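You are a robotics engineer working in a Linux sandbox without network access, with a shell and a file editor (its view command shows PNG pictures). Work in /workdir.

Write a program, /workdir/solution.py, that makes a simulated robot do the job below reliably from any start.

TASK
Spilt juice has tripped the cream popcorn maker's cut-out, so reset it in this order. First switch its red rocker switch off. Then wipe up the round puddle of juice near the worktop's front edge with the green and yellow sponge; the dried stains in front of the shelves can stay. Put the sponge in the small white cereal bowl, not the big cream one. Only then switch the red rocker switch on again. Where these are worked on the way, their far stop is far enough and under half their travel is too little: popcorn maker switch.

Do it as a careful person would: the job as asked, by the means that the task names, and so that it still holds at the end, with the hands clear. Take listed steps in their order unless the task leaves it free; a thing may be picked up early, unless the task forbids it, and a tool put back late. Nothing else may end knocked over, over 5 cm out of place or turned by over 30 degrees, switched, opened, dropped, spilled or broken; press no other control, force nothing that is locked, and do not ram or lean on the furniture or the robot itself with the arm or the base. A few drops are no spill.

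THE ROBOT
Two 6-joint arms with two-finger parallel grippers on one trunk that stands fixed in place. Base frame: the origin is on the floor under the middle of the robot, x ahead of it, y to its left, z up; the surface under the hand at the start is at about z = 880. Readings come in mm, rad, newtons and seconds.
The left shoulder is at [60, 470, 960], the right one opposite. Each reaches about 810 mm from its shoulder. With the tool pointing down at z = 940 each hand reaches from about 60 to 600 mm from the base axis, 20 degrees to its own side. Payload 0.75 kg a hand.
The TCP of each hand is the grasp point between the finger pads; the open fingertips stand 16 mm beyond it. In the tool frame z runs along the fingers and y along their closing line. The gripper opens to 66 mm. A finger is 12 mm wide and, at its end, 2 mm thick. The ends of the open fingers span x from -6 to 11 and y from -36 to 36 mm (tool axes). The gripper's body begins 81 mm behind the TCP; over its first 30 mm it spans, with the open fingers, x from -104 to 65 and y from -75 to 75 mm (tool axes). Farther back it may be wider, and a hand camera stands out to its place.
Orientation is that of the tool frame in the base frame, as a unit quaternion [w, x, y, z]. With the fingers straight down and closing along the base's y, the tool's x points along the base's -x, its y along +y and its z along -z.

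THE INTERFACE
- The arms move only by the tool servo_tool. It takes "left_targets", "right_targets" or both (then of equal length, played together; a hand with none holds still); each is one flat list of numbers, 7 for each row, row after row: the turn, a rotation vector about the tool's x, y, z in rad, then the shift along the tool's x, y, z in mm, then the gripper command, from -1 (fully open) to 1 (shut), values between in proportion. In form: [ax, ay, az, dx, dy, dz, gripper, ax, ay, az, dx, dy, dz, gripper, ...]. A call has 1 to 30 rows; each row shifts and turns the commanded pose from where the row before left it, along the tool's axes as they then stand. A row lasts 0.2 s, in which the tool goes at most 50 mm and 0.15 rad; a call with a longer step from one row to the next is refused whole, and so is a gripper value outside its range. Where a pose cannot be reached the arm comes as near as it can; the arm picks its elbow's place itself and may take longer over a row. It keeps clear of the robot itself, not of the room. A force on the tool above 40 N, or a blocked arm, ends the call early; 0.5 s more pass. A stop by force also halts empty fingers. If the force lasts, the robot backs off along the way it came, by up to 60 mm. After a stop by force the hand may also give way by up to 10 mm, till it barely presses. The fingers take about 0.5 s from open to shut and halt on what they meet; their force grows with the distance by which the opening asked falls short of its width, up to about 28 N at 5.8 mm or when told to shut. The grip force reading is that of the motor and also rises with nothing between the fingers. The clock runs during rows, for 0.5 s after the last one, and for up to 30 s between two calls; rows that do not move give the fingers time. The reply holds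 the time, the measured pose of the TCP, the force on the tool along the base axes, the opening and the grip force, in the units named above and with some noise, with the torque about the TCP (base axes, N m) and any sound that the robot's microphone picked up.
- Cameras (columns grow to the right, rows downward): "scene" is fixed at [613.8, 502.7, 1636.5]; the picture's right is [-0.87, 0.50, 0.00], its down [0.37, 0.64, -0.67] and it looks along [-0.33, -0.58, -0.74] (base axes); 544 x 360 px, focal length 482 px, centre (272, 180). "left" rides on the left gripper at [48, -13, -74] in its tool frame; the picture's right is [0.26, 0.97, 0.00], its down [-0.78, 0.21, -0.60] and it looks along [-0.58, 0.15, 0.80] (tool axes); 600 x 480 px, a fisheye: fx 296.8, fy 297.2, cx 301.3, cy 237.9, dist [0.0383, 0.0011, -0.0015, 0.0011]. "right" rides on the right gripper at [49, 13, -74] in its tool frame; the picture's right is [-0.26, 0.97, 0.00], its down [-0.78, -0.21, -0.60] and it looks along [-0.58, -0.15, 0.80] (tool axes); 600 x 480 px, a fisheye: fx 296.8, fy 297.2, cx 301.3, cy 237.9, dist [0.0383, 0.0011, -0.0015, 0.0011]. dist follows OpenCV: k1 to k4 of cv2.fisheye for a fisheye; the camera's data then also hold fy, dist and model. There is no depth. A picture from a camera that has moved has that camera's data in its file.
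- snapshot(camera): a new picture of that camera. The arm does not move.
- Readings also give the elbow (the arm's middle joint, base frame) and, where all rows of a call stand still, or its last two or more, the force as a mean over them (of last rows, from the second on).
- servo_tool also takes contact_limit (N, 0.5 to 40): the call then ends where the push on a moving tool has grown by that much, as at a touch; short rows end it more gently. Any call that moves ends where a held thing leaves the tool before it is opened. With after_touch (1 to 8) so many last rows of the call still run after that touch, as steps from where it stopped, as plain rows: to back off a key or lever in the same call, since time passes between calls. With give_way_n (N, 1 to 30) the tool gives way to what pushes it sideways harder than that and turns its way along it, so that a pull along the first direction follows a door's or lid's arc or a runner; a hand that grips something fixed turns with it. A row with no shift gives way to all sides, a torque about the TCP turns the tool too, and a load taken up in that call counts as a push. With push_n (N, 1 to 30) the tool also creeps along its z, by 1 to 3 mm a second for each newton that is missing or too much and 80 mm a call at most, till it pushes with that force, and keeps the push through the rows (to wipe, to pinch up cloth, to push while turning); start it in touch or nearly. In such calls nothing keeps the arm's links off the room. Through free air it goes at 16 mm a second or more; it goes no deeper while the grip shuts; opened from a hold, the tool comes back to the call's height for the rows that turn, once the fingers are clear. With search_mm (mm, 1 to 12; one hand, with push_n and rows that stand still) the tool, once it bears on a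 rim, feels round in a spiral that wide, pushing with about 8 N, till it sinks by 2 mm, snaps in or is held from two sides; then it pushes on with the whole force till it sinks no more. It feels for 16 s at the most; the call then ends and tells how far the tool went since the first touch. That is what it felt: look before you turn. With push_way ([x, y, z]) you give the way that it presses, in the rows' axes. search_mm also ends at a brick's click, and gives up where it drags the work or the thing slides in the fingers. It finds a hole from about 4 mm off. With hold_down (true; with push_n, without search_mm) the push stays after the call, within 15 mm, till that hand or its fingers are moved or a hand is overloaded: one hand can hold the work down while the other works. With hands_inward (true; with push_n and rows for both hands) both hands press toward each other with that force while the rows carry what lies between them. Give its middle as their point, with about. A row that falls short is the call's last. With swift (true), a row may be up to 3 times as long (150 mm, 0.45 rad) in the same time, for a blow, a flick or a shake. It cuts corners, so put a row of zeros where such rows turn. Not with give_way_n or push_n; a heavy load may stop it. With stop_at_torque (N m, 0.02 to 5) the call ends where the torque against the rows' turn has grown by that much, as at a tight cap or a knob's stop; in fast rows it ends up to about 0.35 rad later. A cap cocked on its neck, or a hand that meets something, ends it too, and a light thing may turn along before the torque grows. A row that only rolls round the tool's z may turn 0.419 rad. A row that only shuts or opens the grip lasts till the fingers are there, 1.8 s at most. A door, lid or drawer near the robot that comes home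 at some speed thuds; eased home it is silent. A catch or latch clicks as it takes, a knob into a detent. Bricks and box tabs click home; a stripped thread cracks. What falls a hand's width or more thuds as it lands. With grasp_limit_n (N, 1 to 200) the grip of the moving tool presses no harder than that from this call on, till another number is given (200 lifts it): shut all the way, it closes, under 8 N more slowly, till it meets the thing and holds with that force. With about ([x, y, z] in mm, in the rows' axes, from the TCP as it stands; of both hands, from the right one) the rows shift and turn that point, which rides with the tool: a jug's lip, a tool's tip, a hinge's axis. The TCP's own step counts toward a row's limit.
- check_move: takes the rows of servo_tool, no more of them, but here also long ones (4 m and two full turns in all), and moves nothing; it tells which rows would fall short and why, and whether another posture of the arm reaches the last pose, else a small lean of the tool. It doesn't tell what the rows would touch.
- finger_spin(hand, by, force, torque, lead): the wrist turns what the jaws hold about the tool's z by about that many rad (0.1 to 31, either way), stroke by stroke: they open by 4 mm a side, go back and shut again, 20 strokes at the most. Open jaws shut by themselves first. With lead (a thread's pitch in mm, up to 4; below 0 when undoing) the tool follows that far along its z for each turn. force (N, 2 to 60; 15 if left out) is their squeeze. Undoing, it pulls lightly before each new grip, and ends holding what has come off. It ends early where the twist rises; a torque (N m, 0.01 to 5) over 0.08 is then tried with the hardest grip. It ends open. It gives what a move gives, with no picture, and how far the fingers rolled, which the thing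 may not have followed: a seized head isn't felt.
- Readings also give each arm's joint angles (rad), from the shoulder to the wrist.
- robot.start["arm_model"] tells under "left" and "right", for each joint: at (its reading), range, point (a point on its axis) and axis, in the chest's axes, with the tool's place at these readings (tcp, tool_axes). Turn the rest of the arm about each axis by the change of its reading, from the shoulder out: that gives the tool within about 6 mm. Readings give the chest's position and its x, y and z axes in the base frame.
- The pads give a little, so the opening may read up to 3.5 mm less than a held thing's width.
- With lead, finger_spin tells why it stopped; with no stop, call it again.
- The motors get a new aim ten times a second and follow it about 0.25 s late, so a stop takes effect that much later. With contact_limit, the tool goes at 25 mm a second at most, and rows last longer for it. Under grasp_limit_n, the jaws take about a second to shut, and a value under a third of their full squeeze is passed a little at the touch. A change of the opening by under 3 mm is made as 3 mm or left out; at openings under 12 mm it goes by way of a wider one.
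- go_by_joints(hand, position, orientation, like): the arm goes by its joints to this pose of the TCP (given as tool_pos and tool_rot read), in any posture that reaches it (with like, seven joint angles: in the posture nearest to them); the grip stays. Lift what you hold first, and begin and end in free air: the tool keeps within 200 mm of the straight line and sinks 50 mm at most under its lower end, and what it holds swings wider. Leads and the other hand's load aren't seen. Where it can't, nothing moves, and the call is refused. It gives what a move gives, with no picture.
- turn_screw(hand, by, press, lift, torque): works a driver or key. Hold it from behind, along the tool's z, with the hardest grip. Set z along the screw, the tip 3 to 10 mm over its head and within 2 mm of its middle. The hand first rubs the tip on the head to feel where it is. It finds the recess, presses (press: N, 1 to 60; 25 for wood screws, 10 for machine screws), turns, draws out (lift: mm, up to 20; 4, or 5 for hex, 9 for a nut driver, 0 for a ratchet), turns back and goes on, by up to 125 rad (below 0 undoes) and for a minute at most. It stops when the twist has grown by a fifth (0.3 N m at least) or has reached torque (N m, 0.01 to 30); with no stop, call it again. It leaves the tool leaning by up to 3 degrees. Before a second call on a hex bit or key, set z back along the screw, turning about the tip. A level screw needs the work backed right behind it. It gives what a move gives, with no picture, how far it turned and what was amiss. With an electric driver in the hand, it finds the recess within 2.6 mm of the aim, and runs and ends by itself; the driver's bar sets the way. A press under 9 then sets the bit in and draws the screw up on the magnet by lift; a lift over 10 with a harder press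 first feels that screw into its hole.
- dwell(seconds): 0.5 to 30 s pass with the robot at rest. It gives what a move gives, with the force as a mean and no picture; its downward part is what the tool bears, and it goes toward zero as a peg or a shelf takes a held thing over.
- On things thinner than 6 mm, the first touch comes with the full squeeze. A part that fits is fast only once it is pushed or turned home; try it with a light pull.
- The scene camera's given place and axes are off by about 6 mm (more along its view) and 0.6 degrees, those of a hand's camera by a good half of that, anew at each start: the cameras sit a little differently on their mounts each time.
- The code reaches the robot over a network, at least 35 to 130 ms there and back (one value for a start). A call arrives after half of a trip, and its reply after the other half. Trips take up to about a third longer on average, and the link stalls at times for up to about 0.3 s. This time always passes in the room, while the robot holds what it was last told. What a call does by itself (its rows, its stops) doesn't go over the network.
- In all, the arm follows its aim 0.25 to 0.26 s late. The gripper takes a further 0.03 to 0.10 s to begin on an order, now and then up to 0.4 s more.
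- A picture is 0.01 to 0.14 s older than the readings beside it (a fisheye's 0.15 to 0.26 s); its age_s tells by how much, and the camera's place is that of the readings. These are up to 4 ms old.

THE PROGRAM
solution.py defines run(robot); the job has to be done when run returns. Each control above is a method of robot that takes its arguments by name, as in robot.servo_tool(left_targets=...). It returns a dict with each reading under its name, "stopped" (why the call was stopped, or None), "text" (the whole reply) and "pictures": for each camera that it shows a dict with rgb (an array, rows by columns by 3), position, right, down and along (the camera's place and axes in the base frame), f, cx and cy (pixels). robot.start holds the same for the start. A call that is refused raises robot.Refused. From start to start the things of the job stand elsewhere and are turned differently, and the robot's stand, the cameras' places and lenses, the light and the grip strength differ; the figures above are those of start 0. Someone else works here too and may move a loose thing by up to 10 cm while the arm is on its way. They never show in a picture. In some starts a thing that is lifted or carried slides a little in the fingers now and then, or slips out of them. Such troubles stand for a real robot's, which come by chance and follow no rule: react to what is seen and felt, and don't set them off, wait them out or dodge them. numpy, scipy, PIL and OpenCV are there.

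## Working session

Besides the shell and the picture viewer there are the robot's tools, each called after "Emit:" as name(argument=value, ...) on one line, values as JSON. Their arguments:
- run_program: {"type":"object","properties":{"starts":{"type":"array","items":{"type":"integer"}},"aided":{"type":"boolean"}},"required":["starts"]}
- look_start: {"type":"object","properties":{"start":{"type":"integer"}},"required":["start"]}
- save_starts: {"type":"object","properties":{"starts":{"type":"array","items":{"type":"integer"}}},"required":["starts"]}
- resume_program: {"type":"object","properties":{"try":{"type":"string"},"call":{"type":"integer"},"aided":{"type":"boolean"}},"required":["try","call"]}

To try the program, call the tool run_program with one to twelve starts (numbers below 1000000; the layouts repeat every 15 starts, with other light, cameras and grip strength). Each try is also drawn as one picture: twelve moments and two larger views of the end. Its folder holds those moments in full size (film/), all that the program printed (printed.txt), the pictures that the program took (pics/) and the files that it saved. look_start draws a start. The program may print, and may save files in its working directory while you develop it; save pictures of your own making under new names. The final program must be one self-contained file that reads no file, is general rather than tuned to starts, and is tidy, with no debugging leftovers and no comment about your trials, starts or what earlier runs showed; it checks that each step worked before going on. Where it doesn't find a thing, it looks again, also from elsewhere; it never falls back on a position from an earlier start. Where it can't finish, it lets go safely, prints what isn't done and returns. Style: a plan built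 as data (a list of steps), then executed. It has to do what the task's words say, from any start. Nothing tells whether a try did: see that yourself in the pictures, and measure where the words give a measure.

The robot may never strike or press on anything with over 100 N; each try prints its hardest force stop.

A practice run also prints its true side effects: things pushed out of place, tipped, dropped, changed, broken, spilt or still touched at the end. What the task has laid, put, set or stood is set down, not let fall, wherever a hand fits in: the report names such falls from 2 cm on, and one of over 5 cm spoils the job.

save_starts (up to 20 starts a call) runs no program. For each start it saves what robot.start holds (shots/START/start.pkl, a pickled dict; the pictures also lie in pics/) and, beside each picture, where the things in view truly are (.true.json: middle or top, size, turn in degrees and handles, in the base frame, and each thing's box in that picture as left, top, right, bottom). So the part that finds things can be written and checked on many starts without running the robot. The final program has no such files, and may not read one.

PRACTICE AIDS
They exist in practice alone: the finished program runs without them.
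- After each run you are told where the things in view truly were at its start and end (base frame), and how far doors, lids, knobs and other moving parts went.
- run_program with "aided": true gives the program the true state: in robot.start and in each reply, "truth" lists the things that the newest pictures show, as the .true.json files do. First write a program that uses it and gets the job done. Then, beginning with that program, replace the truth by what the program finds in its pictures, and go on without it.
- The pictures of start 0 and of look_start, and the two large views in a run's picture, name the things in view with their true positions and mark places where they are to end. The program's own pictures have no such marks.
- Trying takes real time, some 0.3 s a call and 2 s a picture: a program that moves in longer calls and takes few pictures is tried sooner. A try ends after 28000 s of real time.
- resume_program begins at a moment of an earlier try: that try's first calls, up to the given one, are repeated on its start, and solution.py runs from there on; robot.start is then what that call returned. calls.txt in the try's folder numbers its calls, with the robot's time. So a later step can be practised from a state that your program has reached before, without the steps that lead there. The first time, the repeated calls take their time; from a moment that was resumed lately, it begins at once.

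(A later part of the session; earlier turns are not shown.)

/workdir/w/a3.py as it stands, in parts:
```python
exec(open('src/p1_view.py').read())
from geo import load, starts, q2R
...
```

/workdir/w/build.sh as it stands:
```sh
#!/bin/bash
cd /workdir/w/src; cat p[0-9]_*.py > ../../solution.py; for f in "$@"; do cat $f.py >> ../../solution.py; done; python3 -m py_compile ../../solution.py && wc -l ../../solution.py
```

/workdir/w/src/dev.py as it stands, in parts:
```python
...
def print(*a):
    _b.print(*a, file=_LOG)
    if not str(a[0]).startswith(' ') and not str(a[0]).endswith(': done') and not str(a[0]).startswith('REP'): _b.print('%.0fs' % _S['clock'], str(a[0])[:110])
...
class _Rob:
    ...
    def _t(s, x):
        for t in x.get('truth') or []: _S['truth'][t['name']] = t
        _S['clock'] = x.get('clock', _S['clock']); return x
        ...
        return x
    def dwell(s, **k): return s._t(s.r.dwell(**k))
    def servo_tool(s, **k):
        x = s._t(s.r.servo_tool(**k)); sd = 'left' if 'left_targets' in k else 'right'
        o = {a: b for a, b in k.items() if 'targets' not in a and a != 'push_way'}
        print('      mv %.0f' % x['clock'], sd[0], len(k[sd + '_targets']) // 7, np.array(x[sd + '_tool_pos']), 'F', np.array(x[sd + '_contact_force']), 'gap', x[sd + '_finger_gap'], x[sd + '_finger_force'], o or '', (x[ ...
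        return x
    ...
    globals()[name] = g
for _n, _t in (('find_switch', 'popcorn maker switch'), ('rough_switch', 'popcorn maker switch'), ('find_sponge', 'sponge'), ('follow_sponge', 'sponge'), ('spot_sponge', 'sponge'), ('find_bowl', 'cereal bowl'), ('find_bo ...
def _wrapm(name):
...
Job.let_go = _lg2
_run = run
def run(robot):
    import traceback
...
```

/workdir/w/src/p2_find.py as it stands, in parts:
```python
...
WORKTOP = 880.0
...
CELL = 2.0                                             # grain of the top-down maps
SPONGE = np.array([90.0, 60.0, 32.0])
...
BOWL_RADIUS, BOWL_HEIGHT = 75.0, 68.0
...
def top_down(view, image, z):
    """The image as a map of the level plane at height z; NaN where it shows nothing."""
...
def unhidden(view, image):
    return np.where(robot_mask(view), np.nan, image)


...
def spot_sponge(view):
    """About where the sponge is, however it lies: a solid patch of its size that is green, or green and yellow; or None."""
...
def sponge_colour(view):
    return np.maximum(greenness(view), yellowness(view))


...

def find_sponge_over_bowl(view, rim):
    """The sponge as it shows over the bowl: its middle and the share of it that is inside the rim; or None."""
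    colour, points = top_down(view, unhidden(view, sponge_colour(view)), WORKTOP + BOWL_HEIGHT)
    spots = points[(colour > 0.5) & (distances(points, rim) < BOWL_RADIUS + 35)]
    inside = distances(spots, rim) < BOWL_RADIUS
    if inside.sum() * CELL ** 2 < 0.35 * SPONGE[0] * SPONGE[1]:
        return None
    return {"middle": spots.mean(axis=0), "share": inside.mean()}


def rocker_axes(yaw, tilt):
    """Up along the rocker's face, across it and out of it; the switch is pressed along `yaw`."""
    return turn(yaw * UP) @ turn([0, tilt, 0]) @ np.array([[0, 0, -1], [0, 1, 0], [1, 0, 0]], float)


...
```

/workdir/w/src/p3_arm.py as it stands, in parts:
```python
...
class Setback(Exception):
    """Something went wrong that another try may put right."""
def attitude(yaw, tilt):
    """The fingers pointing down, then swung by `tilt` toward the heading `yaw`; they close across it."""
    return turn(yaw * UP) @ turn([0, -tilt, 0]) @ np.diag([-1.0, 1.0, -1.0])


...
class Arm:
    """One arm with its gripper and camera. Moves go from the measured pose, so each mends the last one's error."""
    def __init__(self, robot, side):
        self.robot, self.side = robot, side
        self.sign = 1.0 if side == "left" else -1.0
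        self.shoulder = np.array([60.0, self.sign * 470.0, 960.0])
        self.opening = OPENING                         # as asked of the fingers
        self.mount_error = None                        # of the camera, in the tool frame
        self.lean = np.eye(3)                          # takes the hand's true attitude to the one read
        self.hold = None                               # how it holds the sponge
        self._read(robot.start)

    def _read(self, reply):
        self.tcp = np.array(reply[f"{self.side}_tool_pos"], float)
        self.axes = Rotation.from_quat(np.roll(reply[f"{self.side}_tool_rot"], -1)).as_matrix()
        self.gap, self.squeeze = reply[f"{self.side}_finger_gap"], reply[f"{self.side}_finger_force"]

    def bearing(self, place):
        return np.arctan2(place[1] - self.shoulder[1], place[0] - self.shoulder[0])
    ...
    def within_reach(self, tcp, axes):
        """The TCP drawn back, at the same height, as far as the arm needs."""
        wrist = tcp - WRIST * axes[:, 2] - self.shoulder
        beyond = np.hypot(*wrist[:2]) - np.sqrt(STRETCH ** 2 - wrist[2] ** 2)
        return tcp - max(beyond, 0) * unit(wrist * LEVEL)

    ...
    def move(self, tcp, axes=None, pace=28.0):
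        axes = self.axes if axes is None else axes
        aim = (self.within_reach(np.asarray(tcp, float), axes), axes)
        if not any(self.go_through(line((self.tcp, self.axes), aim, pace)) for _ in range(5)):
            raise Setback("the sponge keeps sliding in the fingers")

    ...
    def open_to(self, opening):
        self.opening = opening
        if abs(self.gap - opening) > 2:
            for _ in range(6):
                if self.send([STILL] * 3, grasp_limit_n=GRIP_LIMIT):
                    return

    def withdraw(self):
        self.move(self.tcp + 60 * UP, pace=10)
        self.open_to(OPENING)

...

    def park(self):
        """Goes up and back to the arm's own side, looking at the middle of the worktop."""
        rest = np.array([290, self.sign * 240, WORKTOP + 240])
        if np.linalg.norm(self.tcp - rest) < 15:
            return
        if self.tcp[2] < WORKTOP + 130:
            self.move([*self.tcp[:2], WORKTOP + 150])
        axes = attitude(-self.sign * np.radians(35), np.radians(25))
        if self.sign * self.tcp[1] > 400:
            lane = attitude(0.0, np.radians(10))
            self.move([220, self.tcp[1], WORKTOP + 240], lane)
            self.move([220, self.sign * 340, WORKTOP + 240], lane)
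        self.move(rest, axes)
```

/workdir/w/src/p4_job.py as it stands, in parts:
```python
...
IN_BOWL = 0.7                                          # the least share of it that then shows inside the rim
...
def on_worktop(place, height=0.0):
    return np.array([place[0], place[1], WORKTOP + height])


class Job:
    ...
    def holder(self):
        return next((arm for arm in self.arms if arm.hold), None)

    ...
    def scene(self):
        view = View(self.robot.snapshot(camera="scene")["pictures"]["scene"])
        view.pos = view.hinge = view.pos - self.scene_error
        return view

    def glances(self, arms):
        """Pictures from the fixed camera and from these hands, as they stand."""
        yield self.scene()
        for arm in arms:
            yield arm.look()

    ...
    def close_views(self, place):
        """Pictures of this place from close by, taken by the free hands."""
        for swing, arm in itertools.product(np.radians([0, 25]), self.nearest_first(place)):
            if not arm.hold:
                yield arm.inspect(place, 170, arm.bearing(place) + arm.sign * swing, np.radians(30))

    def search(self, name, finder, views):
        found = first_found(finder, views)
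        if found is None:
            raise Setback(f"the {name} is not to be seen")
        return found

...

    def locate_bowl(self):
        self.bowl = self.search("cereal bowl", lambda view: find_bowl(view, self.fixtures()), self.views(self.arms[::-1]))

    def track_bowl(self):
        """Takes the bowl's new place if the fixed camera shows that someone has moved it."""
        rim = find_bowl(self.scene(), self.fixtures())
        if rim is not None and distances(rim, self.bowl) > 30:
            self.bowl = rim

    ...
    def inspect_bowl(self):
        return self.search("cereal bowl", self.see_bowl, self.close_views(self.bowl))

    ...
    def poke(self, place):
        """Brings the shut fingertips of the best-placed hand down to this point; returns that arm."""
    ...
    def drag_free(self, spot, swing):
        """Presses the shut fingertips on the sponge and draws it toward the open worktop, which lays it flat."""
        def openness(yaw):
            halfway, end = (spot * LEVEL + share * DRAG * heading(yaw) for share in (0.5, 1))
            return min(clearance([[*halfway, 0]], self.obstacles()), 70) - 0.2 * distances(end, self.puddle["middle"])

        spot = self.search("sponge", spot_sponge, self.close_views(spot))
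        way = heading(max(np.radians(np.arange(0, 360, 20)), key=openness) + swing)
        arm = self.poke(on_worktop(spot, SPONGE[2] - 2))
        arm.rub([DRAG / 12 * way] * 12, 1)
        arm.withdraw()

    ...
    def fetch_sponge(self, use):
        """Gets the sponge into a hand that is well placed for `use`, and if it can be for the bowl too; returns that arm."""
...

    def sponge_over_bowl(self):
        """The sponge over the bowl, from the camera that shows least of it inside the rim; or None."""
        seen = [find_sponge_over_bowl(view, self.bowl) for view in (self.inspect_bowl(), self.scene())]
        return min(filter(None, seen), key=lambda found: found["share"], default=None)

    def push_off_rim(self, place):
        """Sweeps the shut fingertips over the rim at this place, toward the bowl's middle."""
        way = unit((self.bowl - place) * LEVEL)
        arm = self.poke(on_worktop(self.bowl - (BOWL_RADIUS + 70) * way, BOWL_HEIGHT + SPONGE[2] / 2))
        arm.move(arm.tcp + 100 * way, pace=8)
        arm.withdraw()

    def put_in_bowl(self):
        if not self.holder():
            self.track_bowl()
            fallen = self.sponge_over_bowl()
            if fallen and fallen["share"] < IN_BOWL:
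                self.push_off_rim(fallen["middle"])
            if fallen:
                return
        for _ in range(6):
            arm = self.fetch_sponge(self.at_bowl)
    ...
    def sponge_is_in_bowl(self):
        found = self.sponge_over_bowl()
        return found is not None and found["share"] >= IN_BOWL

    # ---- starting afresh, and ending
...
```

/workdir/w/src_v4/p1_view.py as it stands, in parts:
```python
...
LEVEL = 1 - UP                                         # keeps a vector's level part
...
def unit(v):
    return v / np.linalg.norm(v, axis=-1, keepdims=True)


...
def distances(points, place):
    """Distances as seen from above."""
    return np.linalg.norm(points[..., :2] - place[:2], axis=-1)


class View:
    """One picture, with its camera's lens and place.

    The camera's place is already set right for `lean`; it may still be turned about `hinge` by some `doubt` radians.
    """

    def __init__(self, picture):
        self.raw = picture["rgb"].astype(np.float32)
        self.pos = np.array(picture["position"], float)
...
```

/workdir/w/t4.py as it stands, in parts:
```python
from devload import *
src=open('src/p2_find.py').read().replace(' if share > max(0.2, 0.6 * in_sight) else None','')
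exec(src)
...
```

```bash
cd /workdir/w && python3 - <<'E'
def sub(f, a, b):
    s=open('src/'+f).read(); assert s.count(a)==1,(f,a[:50],s.count(a)); open('src/'+f,'w').write(s.replace(a,b))
s=open('src/p2_find.py').read()
a=s.index('def find_sponge_over_bowl('); b=s.index('def rocker_axes(')
s=s[:a]+'''def share_in_bowl(view, rim):
    """The share of the sponge that shows inside the bowl's rim, or None if it isn't over the bowl."""
    colour, points = top_down(view, unhidden(view, sponge_colour(view)), WORKTOP + BOWL_HEIGHT)
    inside, about = ((colour[distances(points, rim) < BOWL_RADIUS + more] > 0.5).sum() for more in (0, 35))
    return inside / about if inside * CELL ** 2 > 0.35 * SPONGE[0] * SPONGE[1] else None


'''+s[b:]
open('src/p2_find.py','w').write(s)
sub('p1_view.py','''class View:''','''def crossing(sights):
    """The point nearest to these lines of sight, each given by two points on it."""
    across = [np.eye(3) - np.outer(way, way) for way in (unit(spot - eye) for eye, spot in sights)]
    return np.linalg.solve(sum(across), sum(part @ eye for part, (eye, _) in zip(across, sights)))


class View:''')
sub('p3_arm.py','''        self._read(robot.start)
''','''        self._read(robot.start)
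        self.posture = self.joints                     # one with the wrist the right way round
''')
sub('p3_arm.py','''reply[f"{self.side}_finger_force"]
''','''reply[f"{self.side}_finger_force"]
        self.joints = [float(angle) for angle in reply[f"{self.side}_joint angles"]]
''')
s=open('src/p3_arm.py').read()
a=s.index('    def park(self):')
s=s[:a]+'''    def untwist(self):
        """Rolls the forearm back if the wrist has flipped over, which leaves it at a joint's end."""
        if abs(self.joints[4]) > np.pi / 2:
            orientation = np.roll(Rotation.from_matrix(self.axes).as_quat(), 1)
            self._read(self.robot.go_by_joints(hand=self.side, position=self.tcp.tolist(),
                                               orientation=orientation.tolist(), like=self.posture))

    def park(self):
        """Goes up and back to the arm's own side, looking at the middle of the worktop."""
        rest = np.array([290, self.sign * 240, WORKTOP + 240])
        if self.tcp[2] < WORKTOP + 130:
            self.move([*self.tcp[:2], WORKTOP + 150])
        if self.sign * self.tcp[1] > 400:
            for y in (self.tcp[1], self.sign * 340):
                self.move([220, y, WORKTOP + 240], attitude(0.0, np.radians(10)))
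        if np.linalg.norm(self.tcp - rest) > 15:
            self.move(rest, attitude(-self.sign * np.radians(35), np.radians(25)))
        self.untwist()
'''
open('src/p3_arm.py','w').write(s)
sub('p4_job.py','''        spot = self.search("sponge", spot_sponge, self.close_views(spot))
''','''        spot = self.place_sponge(spot)
''')
sub('p4_job.py','''    def locate_bowl(self):''','''    def place_sponge(self, near):
        """The middle of the sponge, however it stands or leans: where the sights from two places cross."""
        sights = []
        for view in itertools.chain(self.glances([]), self.close_views(near)):
            spot = spot_sponge(view)
            if spot is not None:
                sights.append((view.pos, spot))
            if len(sights) == 2:
                return crossing(sights)
        raise Setback("the sponge is not to be seen from two places")

    def locate_bowl(self):''')
s=open('src/p4_job.py').read()
a=s.index('    def sponge_over_bowl('); b=s.index('        for _ in range(6):\n            arm = self.fetch_sponge(self.at_bowl)')
s=s[:a]+'''    def sponge_over_bowl(self):
        """The least share of the sponge that a hand's and the fixed camera show inside the rim; 0 if it is elsewhere."""
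        views = self.inspect_bowl(), self.scene()
        return min(filter(None, (share_in_bowl(view, self.bowl) for view in views)), default=0)

    def push_off_rim(self):
        """Sweeps the shut fingertips over the rim where the sponge lies on it, toward the bowl's middle."""
        way = unit((self.bowl - self.place_sponge(self.bowl)) * LEVEL)
        arm = self.poke(on_worktop(self.bowl - (BOWL_RADIUS + 70) * way, BOWL_HEIGHT + SPONGE[2] / 2))
        arm.move(arm.tcp + 100 * way, pace=8)
        arm.withdraw()

    def put_in_bowl(self):
        if not self.holder():
            self.track_bowl()
            share = self.sponge_over_bowl()
            if 0 < share < IN_BOWL:
                self.push_off_rim()
            if share:
                return
'''+s[b:]
s=s.replace('''        found = self.sponge_over_bowl()
        return found is not None and found["share"] >= IN_BOWL
''','''        return self.sponge_over_bowl() >= IN_BOWL
''')
open('src/p4_job.py','w').write(s)
sub('dev.py',"('find_sponge_over_bowl', 'sponge')","('share_in_bowl', 'sponge')")
sub('dev.py',"x[sd + '_finger_force'], o or '',","x[sd + '_finger_force'], 'J', np.array(x[sd + '_joint angles'][4:]), 'SHORT ' + x['text'].split('as far as the arm can:')[1].split('\\n')[0][:70] if 'as far as the arm can:' in x['text'] else '', o or '',")
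sub('dev.py',"    def dwell(s, **k)","    def go_by_joints(s, **k):\n        x = s._t(s.r.go_by_joints(**k)); print('UNTWIST', k['hand'], np.array(x[k['hand'] + '_joint angles']), np.array(x[k['hand'] + '_tool_pos']), x['stopped']); return x\n    def dwell(s, **k)")
sub('dev.py',"_run = run\n","""_se = Arm.settle
def _se2(self, tcp, axes, within=3.0, pace=28.0):
    _se(self, tcp, axes, within, pace); e = self.within_reach(tcp, axes) - self.tcp
    if np.linalg.norm(e) > within: print('   UNSETTLED', e, within)
Arm.settle = _se2
_run = run
""")
E
./build.sh dev x_rec
```

```text
1433 ../../solution.py
```

Emit:
resume_program(try="035_start3", call=243, aided=true)

```text
start 3: the program ran to its end; ended at 658 s after 327 calls; force stops 0; side effects: none; picture: runs/038_start3/film.png
truly, at the start (base frame, mm): popcorn maker switch middle [572.0, -110.0, 932.0], turned to 12.0 degrees (shut -12.0, open 12.0); sponge middle [429.0, -172.0, 896.0]; cereal bowl middle [452.0, 140.0, 914.0], turned 17.0 degrees; dispenser knob middle [418.0, -406.0, 1031.0], turned to -0.0 degrees (shut 0.0, open 360.0); cereal dispenser middle [480.0, -423.0, 1060.0], turned -105.0 degrees; popcorn maker hood middle [650.0, -69.0, 1117.0], turned -180.0 degrees; jar lid middle [550.0, 320.0, 972.0], turned -80.0 degrees; popcorn maker middle [648.0, -110.0, 971.0], turned -180.0 degrees; popping corn jar middle [550.0, 320.0, 927.0], turned -80.0 degrees
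truly, at the end (base frame, mm): popcorn maker switch middle [572.0, -110.0, 932.0], turned to 12.0 degrees (shut -12.0, open 12.0); sponge middle [271.0, 234.0, 896.0]; cereal bowl middle [459.0, 136.0, 914.0], turned 18.0 degrees; dispenser knob middle [418.0, -406.0, 1031.0], turned to -0.0 degrees (shut 0.0, open 360.0); cereal dispenser middle [480.0, -423.0, 1060.0], turned -105.0 degrees; popping corn jar middle [550.0, 320.0, 927.0], turned -80.0 degrees; popcorn maker hood middle [650.0, -69.0, 1117.0], turned -180.0 degrees; popcorn maker middle [648.0, -110.0, 971.0], turned -180.0 degrees
truly, parts that move: popcorn maker switch turns from -12 (shut) to 12 (open) degrees: 12 at the start, 12 to 12 on the way, 12 at the end; dispenser knob turns from 0 (shut) to 360 (open) degrees: -0 at the start, -0 to -0 on the way, -0 at the end; dial turns from 0 (shut) to 355 (open) degrees: 0 at the start, 0 to 0 on the way, 0 at the end; top right pantry counter drawer slides from 0 (shut) to 705 (open) mm: 0 at the start, 0 to 0 on the way, 0 at the end
367s UNTWIST
375s UNTWIST
377s UNTWIST
403s put the sponge in the cereal bowl: the fingers won't line up with the sponge
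406s UNTWIST
411s UNTWIST
413s UNTWIST
438s put the sponge in the cereal bowl: the fingers won't line up with the sponge
442s UNTWIST
447s UNTWIST
449s UNTWIST
474s put the sponge in the cereal bowl: the fingers won't line up with the sponge
477s UNTWIST
483s UNTWIST
485s UNTWIST
510s put the sponge in the cereal bowl: the fingers won't line up with the sponge
513s UNTWIST
519s UNTWIST
521s UNTWIST
546s put the sponge in the cereal bowl: the fingers won't line up with the sponge
549s UNTWIST
555s UNTWIST
557s UNTWIST
582s put the sponge in the cereal bowl: the fingers won't line up with the sponge
586s UNTWIST
592s UNTWIST
593s UNTWIST
619s put the sponge in the cereal bowl: the fingers won't line up with the sponge
622s UNTWIST
628s UNTWIST
629s UNTWIST
655s put the sponge in the cereal bowl: the fingers won't line up with the sponge
655s Not done: put the sponge in the cereal bowl
658s UNTWIST
```

Emit:
resume_program(try="034_start5", call=226, aided=true)

```text
start 5: the program ran to its end; ended at 467 s after 104 calls; force stops 0; side effects: none; picture: runs/039_start5/film.png
truly, at the start (base frame, mm): popcorn maker switch middle [572.0, -160.0, 932.0], turned to 12.0 degrees (shut -12.0, open 12.0); sponge middle [412.0, -287.0, 896.0]; cereal bowl middle [467.0, 109.0, 914.0], turned -21.0 degrees; dispenser knob middle [418.0, -456.0, 1031.0], turned to -0.0 degrees (shut 0.0, open 360.0); dispenser lid middle [470.0, -470.0, 1259.0], turned -105.0 degrees; cereal dispenser middle [480.0, -473.0, 1060.0], turned -105.0 degrees; jar lid middle [550.0, 270.0, 972.0], turned -80.0 degrees; popcorn maker hood middle [650.0, -119.0, 1117.0], turned -180.0 degrees; popcorn maker middle [648.0, -160.0, 971.0], turned -180.0 degrees
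truly, at the end (base frame, mm): popcorn maker switch middle [572.0, -160.0, 932.0], turned to 12.0 degrees (shut -12.0, open 12.0); sponge middle [471.0, 117.0, 922.0]; cereal bowl middle [467.0, 109.0, 914.0], turned -21.0 degrees; dispenser knob middle [418.0, -456.0, 1031.0], turned to -0.0 degrees (shut 0.0, open 360.0); jar lid middle [550.0, 270.0, 972.0], turned -80.0 degrees; dispenser lid middle [470.0, -470.0, 1259.0], turned -105.0 degrees; popping corn jar middle [550.0, 270.0, 927.0], turned -80.0 degrees; cereal dispenser middle [480.0, -473.0, 1060.0], turned -105.0 degrees; popcorn maker hood middle [650.0, -119.0, 1117.0], turned -180.0 degrees; popcorn maker middle [648.0, -160.0, 971.0], turned -180.0 degrees
truly, parts that move: popcorn maker switch turns from -12 (shut) to 12 (open) degrees: 12 at the start, 12 to 12 on the way, 12 at the end; dispenser knob turns from 0 (shut) to 360 (open) degrees: -0 at the start, -0 to -0 on the way, -0 at the end; dial turns from 0 (shut) to 355 (open) degrees: 0 at the start, 0 to 0 on the way, 0 at the end
```

Emit:
resume_program(try="034_start3", call=174, aided=true)

```text
start 3: the program ran to its end; ended at 373 s after 102 calls; force stops 0; side effects: none; picture: runs/040_start3/film.png
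truly, at the start (base frame, mm): popcorn maker switch middle [572.0, -110.0, 932.0], turned to 12.0 degrees (shut -12.0, open 12.0); sponge middle [429.0, -172.0, 896.0]; cereal bowl middle [452.0, 140.0, 914.0], turned 17.0 degrees; dispenser knob middle [418.0, -406.0, 1031.0], turned to -0.0 degrees (shut 0.0, open 360.0); cereal dispenser middle [480.0, -423.0, 1060.0], turned -105.0 degrees; popcorn maker hood middle [650.0, -69.0, 1117.0], turned -180.0 degrees; jar lid middle [550.0, 320.0, 972.0], turned -80.0 degrees; popcorn maker middle [648.0, -110.0, 971.0], turned -180.0 degrees; popping corn jar middle [550.0, 320.0, 927.0], turned -80.0 degrees
truly, at the end (base frame, mm): popcorn maker switch middle [572.0, -110.0, 932.0], turned to 12.0 degrees (shut -12.0, open 12.0); sponge middle [449.0, 143.0, 921.0]; cereal bowl middle [452.0, 140.0, 914.0], turned 17.0 degrees; dispenser knob middle [418.0, -406.0, 1031.0], turned to -0.0 degrees (shut 0.0, open 360.0); cereal dispenser middle [480.0, -423.0, 1060.0], turned -105.0 degrees; jar lid middle [550.0, 320.0, 972.0], turned -80.0 degrees; popping corn jar middle [550.0, 320.0, 927.0], turned -80.0 degrees; popcorn maker hood middle [650.0, -69.0, 1117.0], turned -180.0 degrees; popcorn maker middle [648.0, -110.0, 971.0], turned -180.0 degrees
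truly, parts that move: popcorn maker switch turns from -12 (shut) to 12 (open) degrees: 12 at the start, 12 to 12 on the way, 12 at the end; dispenser knob turns from 0 (shut) to 360 (open) degrees: -0 at the start, -0 to -0 on the way, -0 at the end; dial turns from 0 (shut) to 355 (open) degrees: 0 at the start, 0 to 0 on the way, 0 at the end; top right pantry counter drawer slides from 0 (shut) to 705 (open) mm: 0 at the start, 0 to 0 on the way, 0 at the end
290s put the sponge in the cereal bowl: not done yet
```

```bash
cd /workdir/w && python3 - <<'E'
def sub(f, a, b):
    s=open('src/'+f).read(); assert s.count(a)==1,(f,a[:50],s.count(a)); open('src/'+f,'w').write(s.replace(a,b))
sub('p3_arm.py','''        self.posture = self.joints                     # one with the wrist the right way round
''','')
sub('p3_arm.py','''            self._read(self.robot.go_by_joints(hand=self.side, position=self.tcp.tolist(),
                                               orientation=orientation.tolist(), like=self.posture))
''','''            posture = [*self.joints[:4], 0.0, abs(self.joints[5]), 0.0]
            self._read(self.robot.go_by_joints(hand=self.side, position=self.tcp.tolist(),
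                                               orientation=orientation.tolist(), like=posture))
''')
E
./build.sh dev x_rec; grep -a " mv " ../runs/040_start3/log.txt | sed -E 's/ +/ /g; s/F \[[^]]*\]//' | awk '{print}' | cut -c1-120 | head -24
```

```text
1433 ../../solution.py
 mv 246 l 3 [ 401.7 172.7 1010.9]  gap 65.9 0.2 J [-0. 1.5 0. ] {'grasp_limit_n': 9.0} 
 mv 249 l 12 [ 289.2 242.4 1123.8]  gap 65.9 0.2 J [-0.1 1.3 0.2] 
 mv 255 l 10 [ 385.3 193.5 1090.9]  gap 65.9 0.2 J [ 0. 1.1 -0. ] 
 mv 258 l 9 [ 290.9 239.6 1124.2]  gap 65.9 0.1 J [-0.1 1.3 0.3] 
 mv 261 l 9 [ 383.7 199.7 1089.8]  gap 65.9 0.1 J [ 0. 1.1 -0. ] 
 mv 265 l 9 [ 291.4 239.3 1122.6]  gap 65.9 0.1 J [-0.1 1.3 0.2] 
 mv 269 l 3 [ 291.8 239.5 1121.1]  gap 0.0 10.6 J [-0.1 1.3 0.2] {'grasp_limit_n': 9.0} 
 mv 272 l 10 [ 325.2 208.4 1059.8]  gap 0.0 10.5 J [0. 1.6 0. ] 
 mv 275 l 15 [326.7 207.6 983. ]  gap 0.0 10.6 J [ 0. 1.3 -0. ] 
 mv 280 l 18 [414.6 161.1 980.6]  gap 0.0 10.0 J [-0. 1.5 -0.1] 
 mv 282 l 11 [ 414.9 161. 1038.8]  gap 0.0 10.2 J [-0. 1.7 -0.1] 
 mv 284 l 3 [ 415.1 160.8 1037.9]  gap 65.9 0.1 J [ 0. 1.7 -0.1] {'grasp_limit_n': 9.0} 
 mv 286 l 10 [ 384.6 198.9 1099. ]  gap 65.9 0.0 J [-0. 1.1 0. ] 
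 mv 290 l 9 [ 290.8 240.8 1121.6]  gap 65.9 0.1 J [-0.1 1.3 0.2] 
 mv 293 l 9 [ 384. 198.4 1089.7]  gap 65.9 0.0 J [-0. 1.1 0. ] 
 mv 297 l 9 [ 291.8 239.7 1123.1]  gap 65.9 0.0 J [-0.1 1.3 0.2] 
 mv 303 l 9 [ 223.3 260. 1059.5]  gap 65.9 0.0 J [-0. 1. 0.] 
 mv 306 l 9 [ 287.9 239.9 1116.7]  gap 65.9 0.0 J [-0.1 1.3 0.2] 
 mv 310 l 10 [ 286. 253. 1001.7]  gap 65.9 0.1 J [-0. 1.4 0.2] 
 mv 315 l 9 [312.7 246.2 975.9]  gap 65.9 0.2 J [0.2 1.3 0. ] 
 mv 319 l 10 [318.4 246.5 951.3]  gap 65.9 0.1 J [ 0.2 1.2 -0. ] 
 mv 323 l 5 [319. 246.8 934.3]  gap 65.9 0.1 J [ 0.2 1.2 -0. ] 
 mv 325 l 1 [319.2 246.6 931.2]  gap 65.9 0.0 J [ 0.2 1.2 -0. ] 
 mv 327 l 3 [314.4 240.1 930.2]  gap 65.9 0.3 J [ 0.2 1.2 -0. ] 
```

Emit:
resume_program(try="035_start3", call=243, aided=true)

```text
start 3: the program ran to its end; ended at 450 s after 73 calls; force stops 0; side effects: none; picture: runs/041_start3/film.png
truly, at the start (base frame, mm): popcorn maker switch middle [572.0, -110.0, 932.0], turned to 12.0 degrees (shut -12.0, open 12.0); sponge middle [429.0, -172.0, 896.0]; cereal bowl middle [452.0, 140.0, 914.0], turned 17.0 degrees; dispenser knob middle [418.0, -406.0, 1031.0], turned to -0.0 degrees (shut 0.0, open 360.0); cereal dispenser middle [480.0, -423.0, 1060.0], turned -105.0 degrees; popcorn maker hood middle [650.0, -69.0, 1117.0], turned -180.0 degrees; jar lid middle [550.0, 320.0, 972.0], turned -80.0 degrees; popcorn maker middle [648.0, -110.0, 971.0], turned -180.0 degrees; popping corn jar middle [550.0, 320.0, 927.0], turned -80.0 degrees
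truly, at the end (base frame, mm): popcorn maker switch middle [572.0, -110.0, 932.0], turned to 12.0 degrees (shut -12.0, open 12.0); sponge middle [460.0, 137.0, 921.0]; cereal bowl middle [459.0, 136.0, 914.0], turned 18.0 degrees; dispenser knob middle [418.0, -406.0, 1031.0], turned to -0.0 degrees (shut 0.0, open 360.0); cereal dispenser middle [480.0, -423.0, 1060.0], turned -105.0 degrees; jar lid middle [550.0, 320.0, 972.0], turned -80.0 degrees; popping corn jar middle [550.0, 320.0, 927.0], turned -80.0 degrees; popcorn maker hood middle [650.0, -69.0, 1117.0], turned -180.0 degrees; popcorn maker middle [648.0, -110.0, 971.0], turned -180.0 degrees
truly, parts that move: popcorn maker switch turns from -12 (shut) to 12 (open) degrees: 12 at the start, 12 to 12 on the way, 12 at the end; dispenser knob turns from 0 (shut) to 360 (open) degrees: -0 at the start, -0 to -0 on the way, -0 at the end; dial turns from 0 (shut) to 355 (open) degrees: 0 at the start, 0 to 0 on the way, 0 at the end
370s UNTWIST
```

```bash
cd /workdir/w && ./build.sh dev && grep -a "UNTWIST" ../runs/041_start3/log.txt | cut -c1-140; df -h /workdir | tail -1; ls ../runs | tail -3
```

```text
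1424 ../../solution.py
UNTWIST left [ 0.9 -0.3  0.   1.8 -0.1  1.3  0.2] [ 288.9  237.4 1102.9] None
/dev/vda        252G  9.7G   72G  12% /
039_start5
040_start3
041_start3
```

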